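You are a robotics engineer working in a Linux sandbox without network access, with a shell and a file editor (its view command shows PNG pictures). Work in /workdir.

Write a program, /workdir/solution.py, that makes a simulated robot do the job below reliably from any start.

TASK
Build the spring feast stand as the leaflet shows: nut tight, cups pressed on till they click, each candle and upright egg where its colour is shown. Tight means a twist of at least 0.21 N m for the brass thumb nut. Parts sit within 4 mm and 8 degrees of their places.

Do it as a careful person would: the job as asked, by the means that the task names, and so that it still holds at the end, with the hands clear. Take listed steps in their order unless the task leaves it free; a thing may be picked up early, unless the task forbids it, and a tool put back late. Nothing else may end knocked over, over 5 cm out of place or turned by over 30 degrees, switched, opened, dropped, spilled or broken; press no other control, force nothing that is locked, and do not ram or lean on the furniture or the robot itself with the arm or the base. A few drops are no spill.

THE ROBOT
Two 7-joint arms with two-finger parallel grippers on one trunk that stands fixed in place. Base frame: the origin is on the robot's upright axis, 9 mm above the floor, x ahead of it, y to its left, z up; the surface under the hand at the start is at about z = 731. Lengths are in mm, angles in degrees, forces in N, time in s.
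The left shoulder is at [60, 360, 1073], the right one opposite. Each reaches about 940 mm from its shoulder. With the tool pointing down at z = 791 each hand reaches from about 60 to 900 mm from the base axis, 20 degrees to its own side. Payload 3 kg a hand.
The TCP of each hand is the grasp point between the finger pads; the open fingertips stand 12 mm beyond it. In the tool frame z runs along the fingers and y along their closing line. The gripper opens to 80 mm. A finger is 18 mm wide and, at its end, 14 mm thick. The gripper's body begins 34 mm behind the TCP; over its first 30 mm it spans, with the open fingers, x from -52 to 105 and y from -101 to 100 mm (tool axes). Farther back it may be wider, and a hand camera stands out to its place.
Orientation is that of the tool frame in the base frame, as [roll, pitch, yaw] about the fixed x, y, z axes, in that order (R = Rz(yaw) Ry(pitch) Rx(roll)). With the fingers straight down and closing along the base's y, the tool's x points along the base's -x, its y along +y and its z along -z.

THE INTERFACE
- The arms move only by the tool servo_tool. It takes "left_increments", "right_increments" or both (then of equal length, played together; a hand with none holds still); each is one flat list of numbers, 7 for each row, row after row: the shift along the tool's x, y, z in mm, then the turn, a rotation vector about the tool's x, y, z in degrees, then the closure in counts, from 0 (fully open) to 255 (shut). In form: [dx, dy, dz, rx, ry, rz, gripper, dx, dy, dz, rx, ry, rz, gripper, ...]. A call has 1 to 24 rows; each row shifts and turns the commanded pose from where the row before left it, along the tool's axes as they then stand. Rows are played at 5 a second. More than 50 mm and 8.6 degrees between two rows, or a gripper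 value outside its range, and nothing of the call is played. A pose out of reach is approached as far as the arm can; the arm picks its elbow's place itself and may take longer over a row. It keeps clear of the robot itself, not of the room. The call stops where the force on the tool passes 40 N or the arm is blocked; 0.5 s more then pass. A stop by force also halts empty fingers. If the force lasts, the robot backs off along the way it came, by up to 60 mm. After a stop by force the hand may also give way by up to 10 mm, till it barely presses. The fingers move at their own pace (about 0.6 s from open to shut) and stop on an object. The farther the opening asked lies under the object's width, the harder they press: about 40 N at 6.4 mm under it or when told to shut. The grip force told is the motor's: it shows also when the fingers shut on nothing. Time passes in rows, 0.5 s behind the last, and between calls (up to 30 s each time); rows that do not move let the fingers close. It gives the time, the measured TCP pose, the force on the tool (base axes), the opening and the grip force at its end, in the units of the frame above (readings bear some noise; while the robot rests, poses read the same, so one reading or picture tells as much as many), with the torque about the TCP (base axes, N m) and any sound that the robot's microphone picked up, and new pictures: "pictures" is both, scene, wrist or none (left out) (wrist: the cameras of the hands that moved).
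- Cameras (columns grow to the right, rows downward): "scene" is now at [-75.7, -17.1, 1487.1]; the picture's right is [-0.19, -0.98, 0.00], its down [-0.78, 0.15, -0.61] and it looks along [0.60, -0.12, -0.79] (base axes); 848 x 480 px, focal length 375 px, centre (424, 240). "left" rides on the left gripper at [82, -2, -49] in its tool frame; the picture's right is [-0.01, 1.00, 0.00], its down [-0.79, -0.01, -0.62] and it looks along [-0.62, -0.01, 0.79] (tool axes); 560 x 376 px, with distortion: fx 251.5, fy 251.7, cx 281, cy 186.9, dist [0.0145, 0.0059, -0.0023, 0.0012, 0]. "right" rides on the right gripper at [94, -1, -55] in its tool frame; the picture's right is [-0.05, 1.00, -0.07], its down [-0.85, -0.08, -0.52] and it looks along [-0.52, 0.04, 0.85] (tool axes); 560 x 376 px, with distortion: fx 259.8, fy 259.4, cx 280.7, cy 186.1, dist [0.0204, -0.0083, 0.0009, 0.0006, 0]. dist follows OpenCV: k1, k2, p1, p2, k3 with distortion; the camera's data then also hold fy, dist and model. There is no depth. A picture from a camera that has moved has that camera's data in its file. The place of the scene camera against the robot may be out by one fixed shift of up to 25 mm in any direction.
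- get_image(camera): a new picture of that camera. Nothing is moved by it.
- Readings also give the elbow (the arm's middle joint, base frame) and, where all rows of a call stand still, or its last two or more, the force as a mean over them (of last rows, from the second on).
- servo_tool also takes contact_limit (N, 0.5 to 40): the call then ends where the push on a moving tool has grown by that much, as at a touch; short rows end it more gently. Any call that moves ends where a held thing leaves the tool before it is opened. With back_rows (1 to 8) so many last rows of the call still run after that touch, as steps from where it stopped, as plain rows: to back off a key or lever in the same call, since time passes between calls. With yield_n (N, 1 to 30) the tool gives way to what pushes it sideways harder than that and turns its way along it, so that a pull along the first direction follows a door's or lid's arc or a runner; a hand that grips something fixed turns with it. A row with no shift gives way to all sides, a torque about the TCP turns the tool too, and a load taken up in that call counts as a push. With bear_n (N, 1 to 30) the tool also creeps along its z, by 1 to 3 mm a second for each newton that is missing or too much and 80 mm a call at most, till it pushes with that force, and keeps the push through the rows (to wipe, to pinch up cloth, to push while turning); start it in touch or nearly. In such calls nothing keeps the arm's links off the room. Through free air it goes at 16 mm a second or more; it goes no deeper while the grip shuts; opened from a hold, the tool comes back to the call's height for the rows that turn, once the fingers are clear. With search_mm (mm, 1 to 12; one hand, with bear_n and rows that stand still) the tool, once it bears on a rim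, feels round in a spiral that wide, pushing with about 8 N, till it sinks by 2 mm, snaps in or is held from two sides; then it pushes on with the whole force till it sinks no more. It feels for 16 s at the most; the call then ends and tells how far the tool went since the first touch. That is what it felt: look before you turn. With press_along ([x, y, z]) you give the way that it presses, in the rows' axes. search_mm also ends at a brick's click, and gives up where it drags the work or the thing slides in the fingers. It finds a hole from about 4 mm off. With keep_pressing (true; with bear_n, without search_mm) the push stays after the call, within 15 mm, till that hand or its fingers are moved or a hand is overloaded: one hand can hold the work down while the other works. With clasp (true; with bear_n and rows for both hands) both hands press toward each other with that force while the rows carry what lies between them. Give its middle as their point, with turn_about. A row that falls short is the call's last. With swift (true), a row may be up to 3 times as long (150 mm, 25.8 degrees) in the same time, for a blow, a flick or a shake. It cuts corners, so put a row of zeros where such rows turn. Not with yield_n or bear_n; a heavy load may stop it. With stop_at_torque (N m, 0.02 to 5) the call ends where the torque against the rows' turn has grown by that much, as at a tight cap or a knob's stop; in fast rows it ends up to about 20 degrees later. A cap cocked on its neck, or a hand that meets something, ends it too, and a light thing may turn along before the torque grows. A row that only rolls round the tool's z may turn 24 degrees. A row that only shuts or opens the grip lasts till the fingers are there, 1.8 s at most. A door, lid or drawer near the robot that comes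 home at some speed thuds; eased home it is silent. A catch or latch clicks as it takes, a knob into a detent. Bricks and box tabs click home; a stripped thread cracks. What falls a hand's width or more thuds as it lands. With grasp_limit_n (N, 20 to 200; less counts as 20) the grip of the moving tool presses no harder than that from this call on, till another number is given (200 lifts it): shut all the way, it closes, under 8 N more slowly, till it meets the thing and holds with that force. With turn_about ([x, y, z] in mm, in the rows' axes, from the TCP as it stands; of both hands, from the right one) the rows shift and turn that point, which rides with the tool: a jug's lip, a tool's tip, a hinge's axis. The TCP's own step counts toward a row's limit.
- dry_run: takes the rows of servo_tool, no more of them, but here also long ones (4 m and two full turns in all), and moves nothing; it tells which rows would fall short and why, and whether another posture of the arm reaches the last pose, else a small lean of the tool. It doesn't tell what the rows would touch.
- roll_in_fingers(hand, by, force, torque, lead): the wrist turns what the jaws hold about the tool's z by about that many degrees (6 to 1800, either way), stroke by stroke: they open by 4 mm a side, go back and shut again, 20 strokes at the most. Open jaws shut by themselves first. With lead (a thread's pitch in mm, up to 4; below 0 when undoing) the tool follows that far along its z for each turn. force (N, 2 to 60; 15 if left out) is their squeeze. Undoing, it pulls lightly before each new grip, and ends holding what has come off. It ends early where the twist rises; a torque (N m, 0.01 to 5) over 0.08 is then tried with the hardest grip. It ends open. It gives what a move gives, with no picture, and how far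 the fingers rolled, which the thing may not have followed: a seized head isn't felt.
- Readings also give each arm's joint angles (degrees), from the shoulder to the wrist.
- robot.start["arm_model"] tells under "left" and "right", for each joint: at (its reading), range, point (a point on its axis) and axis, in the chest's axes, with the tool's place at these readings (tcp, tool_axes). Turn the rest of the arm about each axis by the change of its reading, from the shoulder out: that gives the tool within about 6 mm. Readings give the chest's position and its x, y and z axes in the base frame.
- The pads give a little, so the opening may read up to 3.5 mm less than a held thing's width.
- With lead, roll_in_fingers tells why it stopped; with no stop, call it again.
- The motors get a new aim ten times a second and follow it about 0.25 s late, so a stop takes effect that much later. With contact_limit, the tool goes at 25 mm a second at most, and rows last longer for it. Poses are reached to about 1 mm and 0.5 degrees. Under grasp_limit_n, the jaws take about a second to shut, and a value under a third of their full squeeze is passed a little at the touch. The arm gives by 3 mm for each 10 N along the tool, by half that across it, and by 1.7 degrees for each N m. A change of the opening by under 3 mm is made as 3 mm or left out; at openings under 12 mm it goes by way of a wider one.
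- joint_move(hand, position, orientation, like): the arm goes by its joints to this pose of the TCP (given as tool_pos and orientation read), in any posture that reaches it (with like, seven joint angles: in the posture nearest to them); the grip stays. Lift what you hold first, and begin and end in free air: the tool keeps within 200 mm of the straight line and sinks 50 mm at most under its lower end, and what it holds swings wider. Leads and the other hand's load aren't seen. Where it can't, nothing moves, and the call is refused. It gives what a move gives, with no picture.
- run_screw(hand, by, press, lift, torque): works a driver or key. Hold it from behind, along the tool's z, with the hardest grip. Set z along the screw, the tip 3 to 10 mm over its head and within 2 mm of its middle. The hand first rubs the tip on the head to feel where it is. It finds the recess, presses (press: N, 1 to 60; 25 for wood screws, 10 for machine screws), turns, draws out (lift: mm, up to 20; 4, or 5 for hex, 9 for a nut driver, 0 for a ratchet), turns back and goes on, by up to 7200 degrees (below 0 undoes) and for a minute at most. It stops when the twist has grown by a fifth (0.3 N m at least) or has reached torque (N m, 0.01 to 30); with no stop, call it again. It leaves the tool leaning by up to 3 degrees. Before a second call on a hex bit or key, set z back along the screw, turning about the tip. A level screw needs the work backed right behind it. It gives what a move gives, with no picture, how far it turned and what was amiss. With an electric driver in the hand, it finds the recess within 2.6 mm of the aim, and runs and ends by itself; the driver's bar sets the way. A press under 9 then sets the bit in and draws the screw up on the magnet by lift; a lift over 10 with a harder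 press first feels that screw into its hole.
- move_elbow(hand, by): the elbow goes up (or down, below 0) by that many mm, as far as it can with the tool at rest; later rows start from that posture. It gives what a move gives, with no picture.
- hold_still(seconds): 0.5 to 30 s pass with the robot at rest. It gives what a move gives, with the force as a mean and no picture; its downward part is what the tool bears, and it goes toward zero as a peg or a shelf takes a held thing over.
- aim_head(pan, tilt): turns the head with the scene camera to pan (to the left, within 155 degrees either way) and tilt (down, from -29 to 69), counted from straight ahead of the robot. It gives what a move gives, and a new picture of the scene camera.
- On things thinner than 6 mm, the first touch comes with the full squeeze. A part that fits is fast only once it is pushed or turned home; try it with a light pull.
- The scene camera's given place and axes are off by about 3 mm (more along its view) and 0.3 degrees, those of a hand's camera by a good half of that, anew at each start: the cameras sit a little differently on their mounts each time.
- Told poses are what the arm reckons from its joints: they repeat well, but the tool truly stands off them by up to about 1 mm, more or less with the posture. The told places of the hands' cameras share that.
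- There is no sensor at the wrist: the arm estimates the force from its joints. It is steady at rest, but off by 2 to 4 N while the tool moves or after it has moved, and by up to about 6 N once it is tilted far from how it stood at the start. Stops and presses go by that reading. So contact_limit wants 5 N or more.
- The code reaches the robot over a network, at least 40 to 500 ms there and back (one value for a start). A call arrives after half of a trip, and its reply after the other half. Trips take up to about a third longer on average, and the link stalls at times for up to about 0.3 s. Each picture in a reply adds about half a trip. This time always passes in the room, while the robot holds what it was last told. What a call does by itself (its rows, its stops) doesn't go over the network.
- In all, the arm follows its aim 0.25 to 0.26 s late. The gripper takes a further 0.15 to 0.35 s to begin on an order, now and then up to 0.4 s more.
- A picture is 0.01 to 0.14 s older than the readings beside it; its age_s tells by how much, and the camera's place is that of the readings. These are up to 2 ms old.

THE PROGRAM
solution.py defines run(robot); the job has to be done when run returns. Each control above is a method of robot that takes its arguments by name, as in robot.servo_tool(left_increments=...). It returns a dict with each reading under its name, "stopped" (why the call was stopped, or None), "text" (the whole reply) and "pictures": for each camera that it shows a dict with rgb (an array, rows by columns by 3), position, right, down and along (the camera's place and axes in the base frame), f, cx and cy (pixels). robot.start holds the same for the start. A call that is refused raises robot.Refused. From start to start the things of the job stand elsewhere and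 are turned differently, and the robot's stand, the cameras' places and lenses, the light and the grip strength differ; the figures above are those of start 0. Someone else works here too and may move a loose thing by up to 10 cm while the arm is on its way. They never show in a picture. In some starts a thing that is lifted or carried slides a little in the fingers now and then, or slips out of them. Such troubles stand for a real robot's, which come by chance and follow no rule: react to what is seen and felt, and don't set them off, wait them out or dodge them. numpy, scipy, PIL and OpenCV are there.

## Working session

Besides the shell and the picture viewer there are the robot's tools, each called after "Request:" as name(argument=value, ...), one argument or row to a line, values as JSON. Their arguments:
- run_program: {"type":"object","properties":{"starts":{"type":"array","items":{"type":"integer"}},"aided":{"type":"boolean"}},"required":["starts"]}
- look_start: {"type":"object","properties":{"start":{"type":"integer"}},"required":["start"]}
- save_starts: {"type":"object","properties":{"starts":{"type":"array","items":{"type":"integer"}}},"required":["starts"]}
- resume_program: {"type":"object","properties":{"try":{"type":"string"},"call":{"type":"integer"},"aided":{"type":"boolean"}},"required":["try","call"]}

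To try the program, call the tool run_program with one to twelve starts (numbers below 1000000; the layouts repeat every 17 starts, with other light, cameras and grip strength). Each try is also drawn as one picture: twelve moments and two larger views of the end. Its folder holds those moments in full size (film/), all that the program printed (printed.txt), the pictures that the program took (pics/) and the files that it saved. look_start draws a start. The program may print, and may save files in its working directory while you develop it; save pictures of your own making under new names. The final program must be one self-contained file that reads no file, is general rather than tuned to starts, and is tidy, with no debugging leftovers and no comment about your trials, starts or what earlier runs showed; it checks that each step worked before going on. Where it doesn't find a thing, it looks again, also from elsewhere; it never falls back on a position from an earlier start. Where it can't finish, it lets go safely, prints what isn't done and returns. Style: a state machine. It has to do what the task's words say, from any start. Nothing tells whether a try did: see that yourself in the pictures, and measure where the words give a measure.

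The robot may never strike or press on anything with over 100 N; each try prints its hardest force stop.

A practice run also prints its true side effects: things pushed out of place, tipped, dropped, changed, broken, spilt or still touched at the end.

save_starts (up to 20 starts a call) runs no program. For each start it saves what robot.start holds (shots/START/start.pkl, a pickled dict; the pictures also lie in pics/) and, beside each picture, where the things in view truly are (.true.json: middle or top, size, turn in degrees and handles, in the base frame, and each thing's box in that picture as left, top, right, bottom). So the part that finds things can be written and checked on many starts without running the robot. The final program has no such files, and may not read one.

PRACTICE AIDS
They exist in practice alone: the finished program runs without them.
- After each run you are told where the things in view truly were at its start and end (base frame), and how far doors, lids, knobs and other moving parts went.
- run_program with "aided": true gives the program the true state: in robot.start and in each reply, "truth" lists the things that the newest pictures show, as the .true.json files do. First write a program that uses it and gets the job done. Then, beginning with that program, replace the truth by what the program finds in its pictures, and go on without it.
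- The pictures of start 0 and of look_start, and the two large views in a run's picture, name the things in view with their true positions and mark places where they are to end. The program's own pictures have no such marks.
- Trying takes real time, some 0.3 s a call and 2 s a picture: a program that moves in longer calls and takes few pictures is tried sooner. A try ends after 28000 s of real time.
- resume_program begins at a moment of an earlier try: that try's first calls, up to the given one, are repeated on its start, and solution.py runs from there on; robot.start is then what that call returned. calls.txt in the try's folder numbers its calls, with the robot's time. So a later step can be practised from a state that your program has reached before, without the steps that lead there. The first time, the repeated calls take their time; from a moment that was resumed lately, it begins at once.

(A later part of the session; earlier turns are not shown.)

View /workdir/v/a.png

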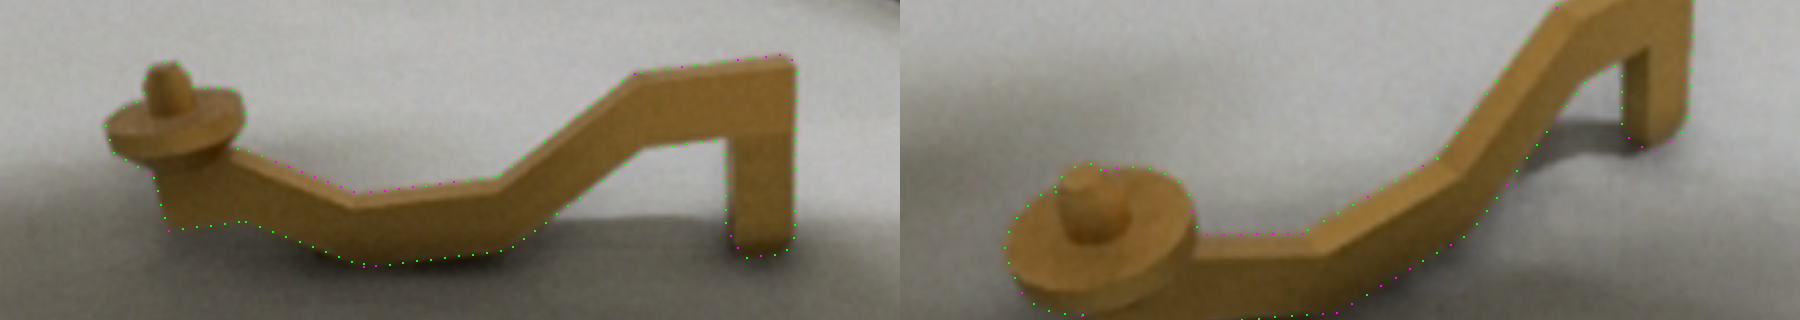

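```bash
cd /workdir && ls && wc -l src/*.py dev/*.py && cat src/a_geometry.py src/b_shapes.py
```

```text
dev
pics
runs
shots
solution.py
src
start0
v
  107 src/a_geometry.py
  224 src/b_shapes.py
  249 src/c_vision.py
  100 dev/ba.py
   86 dev/base.py
   38 dev/e1.py
   16 dev/e2.py
   36 dev/e3.py
   31 dev/e4.py
   31 dev/lib.py
   18 dev/mont.py
   37 dev/mosaic.py
   23 dev/t1.py
   10 dev/t2.py
 1006 total
"""Builds the spring feast stand that the leaflet shows.

Every part has a geometric model, which is fitted to pictures from the hand cameras.
Grasps and paths are planned against the fitted scene, and a state machine takes the
leaflet's steps in order, checking each by sight and touch. Units: mm, degrees, N.
"""
import itertools
import math
from dataclasses import dataclass, field
from functools import cached_property, lru_cache

import cv2
import numpy as np
from scipy.optimize import least_squares
from scipy.spatial import ConvexHull, cKDTree
from scipy.spatial.transform import Rotation

# ---------------------------------------------------------------- geometry

X, Y, Z = np.eye(3)
ORIGIN = np.zeros(3)
norm = np.linalg.norm


def vec(*values):
    return np.array(values, float)


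def unit(v):
    return v / np.maximum(norm(v, axis=-1, keepdims=True), 1e-12)


def turn(axis, degrees=1.0):
    """The rotation matrix of the rotation vector axis * degrees."""
    return cv2.Rodrigues(np.radians(np.asarray(axis, float) * degrees))[0]


def turn_vector(R):
    return Rotation.from_matrix(R).as_rotvec(degrees=True)


def angle(a, b):
    return math.degrees(math.acos(np.clip(unit(a) @ unit(b), -1, 1)))


def swing(a, b):
    """The shortest rotation vector that takes direction a to direction b."""
    return unit(np.cross(a, b) + 1e-9 * X) * angle(a, b)


def heading(v):
    return math.degrees(math.atan2(v[1], v[0]))


def wrap(degrees, period=360):
    return (degrees + period / 2) % period - period / 2


def flat(v):
    return v * vec(1, 1, 0)


def ramp(x, zero, one):
    return np.clip((x - zero) / (one - zero), 0, 1)


class Pose:
    """A rigid transform. Calling it maps points; @ chains two of them."""

    def __init__(self, p=ORIGIN, R=np.eye(3)):
        self.p, self.R = np.array(p, float), np.array(R, float)

    def __call__(self, points):
        return np.asarray(points, float) @ self.R.T + self.p

    def __matmul__(self, other):
        return Pose(self(other.p), self.R @ other.R)

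    @property
    def inverse(self):
        return Pose(-self.p @ self.R, self.R.T)

    @property
    def tilt(self):
        return angle(self.R[:, 2], Z)

    @property
    def yaw(self):
        return heading(self.R[:, 0])

    def local(self, points):
        return (points - self.p) @ self.R

    def shifted(self, by):
        return Pose(self.p + by, self.R)

    def turned(self, R, about):
        return Pose(about + R @ (self.p - about), R @ self.R)


def level(p, yaw=0.0):
    return Pose(p, turn(Z, yaw))


DOWN = np.diag([-1.0, 1.0, -1.0])


# ---------------------------------------------------------------- shapes


class Solid:
    """A convex body of one colour."""

    def __init__(self, vertices, colour):
        self.vertices, self.colour = np.asarray(vertices, float), colour
        self.centre = (self.vertices.min(0) + self.vertices.max(0)) / 2
        self.radius = norm(self.vertices - self.centre, axis=1).max()

    @cached_property
    def hull(self):
        return ConvexHull(self.vertices)

    @cached_property
    def planes(self):
        return np.unique(self.hull.equations.round(4), axis=0)

    def entry(self, eye, rays, margin=0.0):
        """How far along each ray from the eye the body begins (inf where it is missed)."""
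        depth = np.full(len(rays), np.inf)
        way = self.centre - eye
        near = way @ way - np.maximum(rays @ way, 0) ** 2 < (self.radius + margin) ** 2
        if near.any():
            slope = rays[near] @ self.planes[:, :3].T + 1e-12
            t = (margin - self.planes[:, 3] - self.planes[:, :3] @ eye) / slope
            first, last = np.where(slope < 0, t, 0).max(1), np.where(slope > 0, t, np.inf).min(1)
            depth[near] = np.where(first < last, first, np.inf)
        return depth

    def surface(self, spacing):
        """Points all over the body's faces."""
        points = []
        for face in self.vertices[self.hull.simplices]:
            sides = norm(np.roll(face, 1, 0) - np.roll(face, -1, 0), axis=1)
            a, b, c = np.roll(face, -sides.argmin(), 0)
            u, v = (np.linspace(0, 1, math.ceil(s / spacing) + 1) for s in (sides.max(), sides.min()))
            points.append((a + u[:, None, None] * (b + v[:, None] * (c - b) - a)).reshape(-1, 3))
        return thin(np.vstack(points), spacing / 2)


def thin(points, cell):
    return points[np.unique(np.round(points / cell), axis=0, return_index=True)[1]]


@dataclass
class Mark:
    """A closed edge drawn on a surface; it has the colour on its left, seen against facing."""
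    points: np.ndarray
    facing: np.ndarray
    colour: str


def circle(radius, z, n=32, at=ORIGIN):
    a = np.arange(n) * 2 * np.pi / n
    radius *= 1 + (np.pi / n) ** 2 / 4
    return np.column_stack([radius * np.cos(a), radius * np.sin(a), np.full(n, float(z))]) + at


def rectangle(x0, x1, y0, y1, z):
    return vec([x0, y0, z], [x1, y0, z], [x1, y1, z], [x0, y1, z])


def lathe(profile, colour, n=32, at=ORIGIN):
    return Solid(np.vstack([circle(r, z, n, at) for r, z in profile]), colour)


def wall(profile, colour, n, at=ORIGIN):
    """A ring with this cross-section, as n convex segments."""
    rings = np.array([circle(r, z, n, at) for r, z in profile])
    return [Solid(np.vstack([rings[:, i - 1], rings[:, i]]), colour) for i in range(n)]


def block(x0, x1, y0, y1, z0, z1, colour):
    return Solid(np.vstack([rectangle(x0, x1, y0, y1, z) for z in (z0, z1)]), colour)


def prism(outline, thickness, colour):
    return Solid([(x, side * thickness / 2, z) for x, z in outline for side in (-1, 1)], colour)


def patch(points, colour, facing=Z):
    points = points if facing[2] > 0 else points[::-1]
    return Mark(points, np.tile(facing, (len(points), 1)), colour)


def band(lower, upper, colour):
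    rings = circle(*lower), circle(*upper)[::-1]
    return [Mark(ring, unit(flat(ring)), colour) for ring in rings]


class Shape:
    """A thing's model: outline solids as it is seen, bulk solids as it takes up room."""

    def __init__(self, outline, marks=(), bulk=None, spacing=3.0):
        self.outline, self.marks, self.bulk, self.spacing = outline, marks, bulk or outline, spacing
        self.vertices = np.vstack([s.vertices for s in self.bulk])
        self.centre = (self.vertices.min(0) + self.vertices.max(0)) / 2
        self.radius = norm(self.vertices - self.centre, axis=1).max()

    def scaled(self, scale):
        outline, bulk = ([Solid(s.vertices * scale, s.colour) for s in solids]
                         for solids in (self.outline, self.bulk))
        marks = [Mark(m.points * scale, m.facing, m.colour) for m in self.marks]
        return Shape(outline, marks, bulk, self.spacing)

    @cached_property
    def cloud(self):
        return np.vstack([s.surface(self.spacing) for s in self.bulk])


# Nominal sizes; the whole set shares one scale, which is measured on the stand.
TRAY_RADIUS, TRAY_RIM, TRAY_FLOOR = 126.3, 14.0, 4.0
RING_CIRCLE, RING_TOP, EGG_SEAT = 82.5, 18.0, 6.3
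STAR_CIRCLE = 90.0
FLANGE_TOP, ROD_TOP, ROD_RADIUS = 82.3, 129.6, 3.5
HUB_HALF, HUB_HEIGHT, SOCKET_CIRCLE = 25.65, 19.8, 17.4
ARM_THICKNESS, ARM_TOP, TENON_LENGTH, ARM_REACH, DISC_TOP, PEG_TOP = 4.9, 8.9, 17.8, 76.0, 11.9, 18.8
DISH_HEIGHT, DISH_FLOOR, DISH_RADIUS = 27.7, 14.8, 47.9
NUT_HEIGHT, NUT_RADIUS = 13.4, 13.7
CUP_HEIGHT, CUP_RADIUS = 29.7, 9.85
POT_HEIGHT, POT_RADIUS = 86.8, 26.2
CANDLE_HEIGHT, CANDLE_RADIUS = 83.8, 9.8
EGG_HEIGHT, EGG_RADIUS, EGG_WAIST = 51.3, 19.5, 22.5
QUARTERS = [turn(Z, 90 * k) for k in range(4)]
RING_PLACES = [turn(Z, 45 + 90 * k) @ (RING_CIRCLE * X) for k in range(4)]
COLOURS = ("red", "green", "blue", "yellow")


def stand_shape():
    """The stand's x axis points from the white star through the post."""
    post = [lathe([(12.5, 73), (16.6, 78), (16.6, FLANGE_TOP)], "brass"),
            block(-5.8, 5.8, -5.8, 5.8, FLANGE_TOP, 99, "brass"),
            lathe([(ROD_RADIUS, 99), (ROD_RADIUS, ROD_TOP)], "brass", 16)]
    stem = [lathe([(31, TRAY_FLOOR), (10, 19)], "brass", 16), lathe([(10, 19), (16, 43), (9, 73)], "brass", 16)]
    tray = [lathe([(121, 0), (TRAY_RADIUS, TRAY_RIM)], "copper", 96)]
    bulk = [lathe([(121, 0), (121, TRAY_FLOOR)], "copper")] + post + stem
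    bulk += wall([(117, TRAY_FLOOR), (121, 0), (TRAY_RADIUS, TRAY_RIM), (123, TRAY_RIM)], "copper", 32)
    marks = []
    for at in RING_PLACES:
        bulk += wall([(11, TRAY_FLOOR), (14, TRAY_FLOOR), (19.7, RING_TOP), (17, RING_TOP)], "brass", 10, at)
        marks += [patch(circle(19.7, RING_TOP, 32, at), "light"), patch(circle(17, RING_TOP, 32, at), "dark")]
    return Shape(tray + post, marks, bulk, 5.0)


def egg_shape(colour):
    profile = [(6.3, 0), (11.3, 3), (15.3, 7.5), (18, 13), (19.3, 19), (EGG_RADIUS, 23), (18.9, 28.5),
               (17, 35), (14, 41), (10.3, 46), (6.3, 49.5), (2.5, EGG_HEIGHT)]
    marks = [] if colour == "yellow" else band((19.5, 25.3), (18.8, 29.3), "light")
    return Shape([lathe(profile, colour, 24)], marks)


def hub_shape():
    holes = [rectangle(-6.1, 6.1, -6.1, 6.1, 0)]
    holes += [rectangle(SOCKET_CIRCLE - 4.1, SOCKET_CIRCLE + 4.1, -2.65, 2.65, 0) @ R.T for R in QUARTERS]
    marks = [patch(hole + HUB_HEIGHT * Z, "dark") for hole in holes] + [patch(hole, "dark", -Z) for hole in holes]
    return Shape([block(-HUB_HALF, HUB_HALF, -HUB_HALF, HUB_HALF, 0, HUB_HEIGHT, "walnut")], marks)


def arm_shape():
    """The origin is where the tenon leaves the hub; x runs out to the peg."""
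    upper = [(-3.95, ARM_TOP), (15.8, ARM_TOP), (33.6, -3), (53.3, -3), (69, 6), (80, 6)]
    lower = [(-3.95, 0), (14.8, 0), (33.6, -11.9), (55.3, -11.9), (71, -3), (80, -3)]
    bar = [prism(upper[i:i + 2] + lower[i:i + 2], ARM_THICKNESS, "brass") for i in range(5)]
    tenon = [(side * x, z) for x, z in ((3.95, 0), (3.95, 2 - TENON_LENGTH), (3, -TENON_LENGTH)) for side in (-1, 1)]
    at = ARM_REACH * X
    head = [lathe([(4, 3), (8.9, 9), (8.9, DISC_TOP)], "brass", 24, at),
            lathe([(3, DISC_TOP), (3, PEG_TOP - 2), (1.8, PEG_TOP)], "brass", 12, at)]
    return Shape(bar + [prism(tenon, ARM_THICKNESS, "brass")] + head)


def dish_shape():
    boss = lathe([(11, 0), (11, 12)], "copper", 16)
    bulk = [boss, lathe([(44, 12), (44, DISH_FLOOR)], "copper")]
    bulk += wall([(41.5, DISH_FLOOR), (44, 12), (DISH_RADIUS, DISH_HEIGHT), (45, DISH_HEIGHT)], "copper", 20)
    marks = [patch(circle(4.1, DISH_FLOOR, 16), "dark"), patch(circle(45, DISH_HEIGHT, 48), "dark")]
    return Shape([boss, lathe([(44, 12), (DISH_RADIUS, DISH_HEIGHT)], "copper", 48)], marks, bulk)


def nut_shape():
    marks = [patch(circle(4, NUT_HEIGHT, 16), "dark"), patch(circle(4, 0, 16), "dark", -Z)]
    return Shape([lathe([(NUT_RADIUS, 0), (NUT_RADIUS, NUT_HEIGHT)], "brass")], marks)


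def cup_shape():
    return Shape([lathe([(CUP_RADIUS, 0), (CUP_RADIUS, CUP_HEIGHT)], "brass"),
                  lathe([(CUP_RADIUS, 7.5), (18.7, 9.3), (18.7, 10.9)], "brass")],
                 [patch(circle(7.4, CUP_HEIGHT), "dark")])


def pot_shape():
    return Shape([lathe([(24.7, 0), (27, 18), (27.5, 37.5)], "white"),
                  lathe([(POT_RADIUS, 37.5), (POT_RADIUS, 53.5)], "green"),
                  lathe([(POT_RADIUS, 53.5), (POT_RADIUS, 66.5)], "red"),
                  lathe([(POT_RADIUS, 66.5), (POT_RADIUS, POT_HEIGHT)], "green")],
                 band((POT_RADIUS, 53.5), (POT_RADIUS, 66.5), "red"))


def candle_shape(colour):
    return Shape([lathe([(4.8, 0), (5.6, 1.5), (5.6, 22.5)], colour, 24),
                  lathe([(5.6, 22.5), (CANDLE_RADIUS, 26), (CANDLE_RADIUS, 77), (1.5, CANDLE_HEIGHT)], colour, 24)])


BUILDERS = {"stand": stand_shape, "egg": egg_shape, "hub": hub_shape, "arm": arm_shape, "dish": dish_shape,
            "nut": nut_shape, "cup": cup_shape, "pot": pot_shape, "candle": candle_shape}


@lru_cache(maxsize=None)
def shape_of(kind, colour=None, scale=1.0):
    return (BUILDERS[kind](colour) if colour else BUILDERS[kind]()).scaled(scale)


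@lru_cache(maxsize=None)
def fingers_shape(opening):
    """Both fingers in the tool's frame."""
    solids = []
    for side in (-1, 1):
        for section, half in (([(0, 12), (14, 12), (14, -6.5), (0, -6.5)], 9),
                              ([(8, -6.5), (14, -6.5), (26, -27), (26, -36), (8, -36)], 10.5)):
            solids.append(Solid([(x, side * (opening / 2 + y), z) for y, z in section for x in (-half, half)], "finger"))
    return Shape(solids)
```

```bash
cd /workdir && cat src/c_vision.py && cat dev/lib.py && cat dev/base.py
```

```text
# ---------------------------------------------------------------- vision

# Soft limits of each colour: hue and saturation, each as (out, in, in, out).
PALETTE = {
    "brass": ((22, 29, 50, 58), (0.54, 0.66, 2, 3)),
    "yellow": ((30, 36, 54, 62), (0.62, 0.76, 2, 3)),
    "red": ((-30, -18, 6, 11), (0.45, 0.6, 2, 3)),
    "green": ((68, 85, 160, 180), (0.3, 0.45, 2, 3)),
    "blue": ((190, 205, 245, 265), (0.3, 0.45, 2, 3)),
    "copper": ((3, 8, 23, 28), (0.42, 0.54, 2, 3)),
    "walnut": ((-25, -8, 22, 30), (0.15, 0.28, 0.62, 0.75)),
    "wood": ((20, 26, 45, 54), (0.2, 0.3, 0.54, 0.66)),
    "white": ((-99, -98, 398, 399), (-2, -1, 0.15, 0.3)),
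}
TINTS = {"brass": (170, 120, 45), "yellow": (170, 130, 15), "red": (150, 30, 25), "green": (35, 120, 45),
         "blue": (30, 60, 150), "copper": (170, 80, 50)}
GAMMA, SHADE = 1.0, 0.0


def sample(image, uv):
    """The image's values at these pixel positions, of any shape."""
    shape = uv.shape[:-1]
    uv = np.nan_to_num(uv.reshape(-1, 2)).clip(-9, 9999).astype(np.float32)
    count = len(uv)
    grid = np.pad(uv, ((0, 256 - count % 256), (0, 0))).reshape(-1, 256, 2)
    values = cv2.remap(image, grid, None, cv2.INTER_LINEAR, borderMode=cv2.BORDER_REPLICATE)
    return values.reshape((-1,) + image.shape[2:])[:count].reshape(shape + image.shape[2:])


def camera_pose(picture):
    u, _, vt = np.linalg.svd(np.column_stack([picture["right"], picture["down"], picture["along"]]))
    return Pose(picture["position"], u @ vt)


class View:
    """A picture with its camera. in_front holds (shape, pose) of what rode with the hand."""

    def __init__(self, picture, pose, gain=np.ones(3), in_front=()):
        self.raw, self.pose, self.in_front = np.asarray(picture["rgb"]), pose, list(in_front)
        self.focal = vec(picture["f"], picture.get("fy", picture["f"]))
        self.middle = vec(picture["cx"], picture["cy"]) - 0.5
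        self.distortion = np.asarray(picture.get("dist", np.zeros(5)), float)
        self.size = vec(*self.raw.shape[1::-1])
        self.balance(gain)

    def balance(self, gain):
        self.gain, self.maps = np.float32(gain), {}

    @property
    def rgb(self):
        return cv2.GaussianBlur(self.raw * self.gain, (0, 0), 0.7)

    def likeness(self, colour):
        """For each pixel, from 0 to 1, how well it matches the colour."""
        if colour not in self.maps:
            hue, saturation, value = cv2.split(cv2.cvtColor(self.rgb, cv2.COLOR_RGB2HSV))
            hue = np.where(hue > 300, hue - 360, hue)
            match = ramp(value, 10, 22)
            for channel, (a, b, c, d) in zip((hue, saturation), PALETTE[colour]):
                match = match * ramp(channel, a, b) * ramp(channel, d, c)
            self.maps[colour] = (match * 255).astype(np.uint8)
        return self.maps[colour] / np.float32(255)

    def project(self, points):
        q = self.pose.local(points)
        depth = np.maximum(q[..., 2], 1.0)
        x, y = q[..., 0] / depth, q[..., 1] / depth
        k1, k2, p1, p2, k3 = self.distortion
        r2 = np.minimum(x * x + y * y, 3.0)
        radial = 1 + r2 * (k1 + r2 * (k2 + r2 * k3))
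        skew = 2 * (p1 * y.clip(-2, 2) + p2 * x.clip(-2, 2))
        return np.stack([x * (radial + skew) + p2 * r2, y * (radial + skew) + p1 * r2], -1) * self.focal + self.middle

    def rays(self, uv):
        uv = np.asarray(uv, float)
        plain = cv2.undistortPoints(((uv - self.middle) / self.focal).reshape(-1, 1, 2), np.eye(3), self.distortion)
        rays = unit(np.column_stack([plain[:, 0], np.ones(len(plain))])) @ self.pose.R.T
        return rays.reshape(uv.shape[:-1] + (3,))

    def on_level(self, uv, z):
        rays = self.rays(uv)
        return self.pose.p + rays * ((z - self.pose.p[2]) / np.minimum(rays[..., 2], -0.01))[..., None]

    def inside(self, uv, border=4):
        return np.all((uv > border) & (uv < self.size - 1 - border), axis=-1)

    def zoom(self, point):
        """Pixels to a millimetre at this point."""
        return self.focal[0] / max(norm(point - self.pose.p), 1.0)

    def sees(self, points, others=(), margin=1.0):
        """Which points are in the picture with none of the other things before them."""
        seen = self.inside(self.project(points))
        way = points - self.pose.p
        for _, depth in self.entries(unit(way), [*others, *self.in_front], margin):
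            seen &= depth > norm(way, axis=1) - 2 * margin
        return seen

    def entries(self, rays, things, margin):
        """Each solid of these things near the rays, with where the rays enter it."""
        for shape, pose in things:
            eye, local = pose.local(self.pose.p), rays @ pose.R
            way = shape.centre - eye
            if len(rays) and way @ way - max((local @ way).max(), 0) ** 2 < (shape.radius + margin) ** 2:
                for solid in shape.bulk:
                    yield solid, solid.entry(eye, local, margin)

    def silhouette(self, shape, pose):
        mask = np.zeros(self.raw.shape[:2], np.uint8)
        for solid in shape.outline:
            points = pose(solid.vertices)
            points = points[self.pose.local(points)[:, 2] > 10]
            if len(points) > 2:
                corners = (self.project(points).clip(-4000, 4000) * 8).astype(np.int32)
                cv2.fillConvexPoly(mask, cv2.convexHull(corners), 1, shift=3)
        return mask

    def blobs(self, colour, skip=None, least=10):
        """Patches of the colour, each as an array of its pixels."""
        mask = self.likeness(colour) > 0.5
        if skip is not None:
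            mask &= skip == 0
        count, labels, stats, _ = cv2.connectedComponentsWithStats(mask.astype(np.uint8))
        return [np.argwhere(labels[y:y + h, x:x + w] == i)[:, ::-1] + (x, y)
                for i, (x, y, w, h, area) in enumerate(stats) if i and area >= least]


def along_loop(view, loop, spacing):
    """Evenly spread picture points on a closed line: segment index, point and right-hand normal."""
    uv = view.project(loop)
    steps = np.roll(uv, -1, 0) - uv
    lengths = np.minimum(norm(steps, axis=1), 2000) + 1e-9
    ends = np.cumsum(lengths)
    at = np.arange(spacing / 2, ends[-1], spacing)
    index = np.searchsorted(ends, at)
    share = 1 - (ends[index] - at) / lengths[index]
    points = loop[index] + share[:, None] * (np.roll(loop, -1, 0) - loop)[index]
    return index, points, unit(steps[index])[:, ::-1] * (-1, 1)


def expected_edges(view, shape, pose, others):
    """The visible edge points of a posed shape, their outward picture normals and inner colours."""
    spacing = np.clip(view.zoom(pose(shape.centre)) * shape.radius / 25, 1.5, 4.0)
    found = []
    for number, solid in enumerate(shape.outline):
        vertices = pose(solid.vertices)
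        hull = cv2.convexHull(view.project(vertices).astype(np.float32), clockwise=True, returnPoints=False)
        found.append((*along_loop(view, vertices[hull[:, 0]], spacing)[1:], solid.colour, number))
    for mark in shape.marks:
        index, points, normals = along_loop(view, pose(mark.points), spacing)
        front = np.sum(mark.facing[index] @ pose.R.T * unit(view.pose.p - points), axis=1) > 0.25
        found.append((points[front], normals[front], mark.colour, -1))
    points, normals = (np.vstack([f[k] for f in found]) for k in (0, 1))
    colours, owner = (np.repeat([f[k] for f in found], [len(f[0]) for f in found]) for k in (2, 3))
    uv = view.project(points)
    keep = view.inside(uv)
    points, normals, colours, owner, uv = (a[keep] for a in (points, normals, colours, owner, uv))
    if not len(points):
        return points, normals, colours
    on_outline = owner >= 0
    rays, distance = view.rays(uv + 1.5 * normals * on_outline[:, None]), norm(points - view.pose.p, axis=1)
    keep = np.ones(len(points), bool)
    for number, solid in enumerate(shape.outline):
        depth = solid.entry(pose.local(view.pose.p), rays @ pose.R)
        keep &= ~(on_outline & (owner != number) & np.isfinite(depth) & (colours == solid.colour))
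    for things, margin in (([(shape, pose)], -0.3), ([*others, *view.in_front], 1.2)):
        for solid, depth in view.entries(rays, things, margin):
            keep &= (depth > distance - 1.5) & ~(on_outline & np.isfinite(depth) & (colours == solid.colour))
    return points[keep], normals[keep], colours[keep]


def find_edges(view, rgb, uv, normals, colours, reach):
    """Along each normal: how far off the likeliest real edge lies (pixels), and how clear it is."""
    offsets = np.arange(-math.ceil(reach) - 2, math.ceil(reach) + 2.1, 0.5)
    lines = uv[:, None] + offsets[:, None] * normals[:, None]
    profile = sample(rgb, lines)
    profile = (profile / (profile.mean((1, 2))[:, None, None] + 15)) ** GAMMA / GAMMA
    change = profile[:, 5:-3] - profile[:, 3:-5]
    fitting = np.zeros(change.shape[:2])
    for colour in set(colours):
        rows = colours == colour
        if colour in ("dark", "light"):
            fitting[rows] = 0.7 * (change[rows].sum(2) * (1 if colour == "dark" else -1) > 0)
        else:
            like = sample(view.likeness(colour), lines[rows])
            inner, outer = like[:, 1:-7], like[:, 8:]
            fitting[rows] = (0.15 + 0.85 * inner) * (1 - (0.3 if colour == "white" else 0.85) * outer)
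        if colour in TINTS:  # mere shading of the thing's own colour counts for less
            tint = unit(vec(*TINTS[colour]) ** GAMMA)
            change[rows] -= SHADE * (change[rows] @ tint)[..., None] * tint
    strength = norm(change, axis=2)
    peak = (strength[:, 1:-1] >= strength[:, :-2]) & (strength[:, 1:-1] > strength[:, 2:])
    clarity = (fitting * strength / (strength + 0.05) * ramp(strength, 0.015, 0.04))[:, 1:-1] * peak
    offsets = offsets[5:-5]
    best = np.argmax(clarity * np.exp(-(offsets / reach) ** 2), axis=1)
    rows = np.arange(len(uv))
    before, at, after = (strength[rows, best + k] for k in range(3))
    fraction = np.clip((after - before) / np.maximum(4 * at - 2 * before - 2 * after, 1e-9), -0.5, 0.5)
    return offsets[best] + fraction / 2, np.minimum(clarity[rows, best] * 2.5, 1)


@dataclass
class Fit:
    pose: Pose
    support: float  # the share of expected edge points that were found in place
    count: int
    scale: float = 1.0


def fit_shape(shape, pose, views, others=(), slack=(10, 10, 10, 20, 20, 20), reaches=(8, 5, 3, 2),
              frame=None, stretch=1e-4):
    """Moves the shape until its edges lie on those in the views.

    slack is the expected error of the given pose along and about the axes of frame
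    (by default the base's axes at the shape's middle), stretch that of its size.
    """
    frame = frame or Pose(pose(shape.centre))
    prior = np.diag(1 / vec(*slack[:3], *np.radians(slack[3:]), stretch, 0.1) ** 2)
    total, pivot, nominal = np.zeros(8), frame.p, shape
    images = [view.rgb for view in views]
    for reach in reaches:
        rows = []
        for view, rgb in zip(views, images):
            points, normals, colours = expected_edges(view, shape, pose, others)
            if len(points):
                uv = view.project(points)
                slope = np.column_stack([np.sum((view.project(points + 0.1 * axis) - uv) * normals, 1) / 0.1
                                         for axis in frame.R.T])
                lever = (points - pivot) @ frame.R
                rows.append(np.column_stack([slope, np.cross(lever, slope), np.sum(lever * slope, 1), np.ones(len(uv)),
                                             *find_edges(view, rgb, uv, normals, colours, reach)]))
        if not rows:
            return Fit(pose, 0.0, 0)
        rows = np.vstack(rows)
        jacobian, offset, clarity = rows[:, :8], rows[:, 8], rows[:, 9]
        step = np.zeros(8)
        for width in (reach, reach / 2, reach / 3, reach / 4):
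            weight = clarity / (1 + ((offset - jacobian @ step) / width) ** 2) ** 2
            step = np.linalg.solve(jacobian.T * weight @ jacobian + prior, jacobian.T * weight @ offset - prior @ total)
        total[:7] += step[:7]
        pose = pose.turned(turn(frame.R @ np.degrees(step[3:6])), pivot)
        pose = pose.shifted(frame.R @ step[:3] + step[6] * (pose.p - pivot))
        pivot = pivot + frame.R @ step[:3]
        if stretch > 1e-3:
            shape = nominal.scaled(1 + total[6])
    in_place = ramp(np.abs(offset - jacobian @ step), 1.4, 0.7) * ramp(clarity, 0.1, 0.5)
    return Fit(pose, float(in_place.mean()), len(rows), 1 + total[6])


"""exec all of src/ into this namespace + offline helpers"""
import glob, json, pickle, sys, time, os
for _f in sorted(glob.glob('/workdir/src/*.py')): exec(compile(open(_f).read(),_f,'exec'))
np.set_printoptions(precision=2,suppress=True,linewidth=200)
def picture(f):
    d=json.load(open(f[:-4]+'.json')); d['rgb']=cv2.imread(f)[...,::-1].copy(); return d
def loadview(f,gain=np.ones(3)):
    d=picture(f); return View(d,camera_pose(d),gain)
def overlay(view,things,others=(),size=300,full=False):
    """crop around things with expected edges drawn (green found / red not); flipped upright"""
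    uv=np.vstack([view.project(p(s.vertices)) for s,p in things]).clip(0,view.size)
    c=(uv.min(0)+uv.max(0))/2; h=max((uv.max(0)-uv.min(0)).max()*0.65,15)
    W=H=size
    if full: c=view.size/2; h=c[0]; H=int(size*view.size[1]/view.size[0])
    k=size/(2*h); M=np.array([[-k,0,W/2+k*c[0]],[0,-k,H/2+k*c[1]]])
    im=cv2.warpAffine(np.clip(view.raw*view.gain,0,255).astype(np.uint8)[...,::-1],M,(W,H),flags=cv2.INTER_CUBIC)
    for s,p in things:
        P,n,col=expected_edges(view,s,p,[o for o in others if o[1] is not p])
        if not len(P): continue
        u=view.project(P); off,cl=find_edges(view,view.rgb,u,n,col,2)
        for q,o,c_ in zip(u@M[:,:2].T+M[:,2],off,cl):
            x,y=int(round(q[0])),int(round(q[1]))
            if 0<=x<W and 0<=y<H: im[y:y+1+(k>3),x:x+1+(k>3)]=(0,255,0) if abs(o)<1 and c_>0.3 else (255,0,255)
    return im
def sheet(ims,cols,f='v/a.png'):
    h=max(i.shape[0] for i in ims); w=max(i.shape[1] for i in ims)
    M=np.zeros((-(-len(ims)//cols)*h,cols*w,3),np.uint8)
    for k,i in enumerate(ims): M[k//cols*h:k//cols*h+i.shape[0],k%cols*w:k%cols*w+i.shape[1]]=i
    cv2.imwrite(f,M)
def label(im,t):
    cv2.putText(im,t,(3,12),0,0.42,(0,0,0),3); cv2.putText(im,t,(3,12),0,0.42,(255,255,255),1); return im
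import numpy as np, cv2, math, pickle
from scipy.spatial.transform import Rotation as Rot

def rpy(o): return Rot.from_euler('xyz', o, degrees=True).as_matrix()
def rotv(v): return Rot.from_rotvec(np.asarray(v,float), degrees=True).as_matrix()
def rz(a): return rotv([0,0,a])
def ry(a): return rotv([0,a,0])
def rx(a): return rotv([a,0,0])
DOWN=np.diag([-1.,1,-1])
def down(yaw=0): return rz(yaw)@DOWN
def unit(v):
    v=np.asarray(v,float); return v/np.linalg.norm(v)

class Cam:
    def __init__(s,d):
        s.rgb=d.get('rgb'); s.p=np.array(d['position'],float)
        R=np.array([d['right'],d['down'],d['along']],float).T
        u,_,vt=np.linalg.svd(R); s.R=u@vt
        s.K=np.array([[d['f'],0,d['cx']],[0,d.get('fy',d['f']),d['cy']],[0,0,1.]])
        s.dist=np.array(d.get('dist',[0]*5),float)
    def proj(s,P):
        P=np.asarray(P,float); q=(P.reshape(-1,3)-s.p)@s.R
        uv,_=cv2.projectPoints(q,np.zeros(3),np.zeros(3),s.K,s.dist)
        return uv.reshape(P.shape[:-1]+(2,))
    def ray(s,uv):
        uv=np.asarray(uv,float)
        n=cv2.undistortPoints(uv.reshape(-1,1,2),s.K,s.dist).reshape(-1,2)
        d=np.c_[n,np.ones(len(n))]@s.R.T
        d/=np.linalg.norm(d,axis=1)[:,None]
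        return d.reshape(uv.shape[:-1]+(3,))
    def hit(s,uv,z):
        d=s.ray(uv); t=(z-s.p[2])/d[...,2]
        return s.p+d*t[...,None]

class Bot:
    def __init__(s,robot):
        s.r=robot; s.last=robot.start; s.grip={'left':0,'right':0}
        s.mount={}
        for h in ('left','right'):
            if h in robot.start['pictures']:
                c=Cam(robot.start['pictures'][h]); p,R=s.pose(h)
                s.mount[h]=(R.T@(c.p-p),R.T@c.R)
    def pose(s,h): return np.array(s.last[h+'_tool_pos'],float), rpy(s.last[h+'_orientation'])
    def rows(s,h,targets,step=45,turn=8,grip=None):
        p,R=s.pose(h); rows=[]
        g=s.grip[h] if grip is None else grip
        for (p1,R1) in targets:
            p1=np.asarray(p1,float); R1=R if R1 is None else R1
            w=Rot.from_matrix(R.T@R1).as_rotvec(degrees=True)
            n=max(1,math.ceil(np.linalg.norm(p1-p)/step),math.ceil(np.linalg.norm(w)/turn))
            d=(p1-p)/n
            for i in range(n):
                rows.append(list(R.T@d)+list(w/n)+[g]); R=R@rotv(w/n)
            p=p1
        return rows
    def servo(s,h,rows,**kw):
        pics=kw.pop('pictures',None)
        for i in range(0,len(rows),24):
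            k=dict(kw)
            if pics and i+24>=len(rows): k['pictures']=pics
            r=s.r.servo_tool(**{h+'_increments':[float(x) for row in rows[i:i+24] for x in row]},**k)
            s.last={**s.last,**r}
            if r['stopped']:
                print('STOP',r['stopped']); break
        return r
    def move(s,h,p,R=None,step=45,turn=8,grip=None,**kw):
        if grip is not None: s.grip[h]=grip
        return s.servo(h,s.rows(h,[(p,R)],step,turn),**kw)
    def width(s,h,w,**kw):
        s.grip[h]=float(np.clip(255*(1-w/80),0,255))
        return s.servo(h,[[0]*6+[s.grip[h]]],**kw)
    def shot(s,c):
        r=s.r.get_image(camera=c); s.truth=r.get('truth')
        return Cam(r['pictures'][c])
    def look(s,h,target,dist,R):
        mp,mR=s.mount[h]
        cp=np.asarray(target,float)-dist*(R@mR)[:,2]
        s.move(h,cp-R@mp,R)
        return s.shot(h)

def triang(obs):
    A=np.zeros((3,3)); b=np.zeros(3)
    for c,uv in obs:
        d=c.ray(uv); M=np.eye(3)-np.outer(d,d); A+=M; b+=M@c.p
    P=np.linalg.solve(A,b)
    return P,[round(float(np.linalg.norm(c.proj(P)-uv)),1) for c,uv in obs]
```

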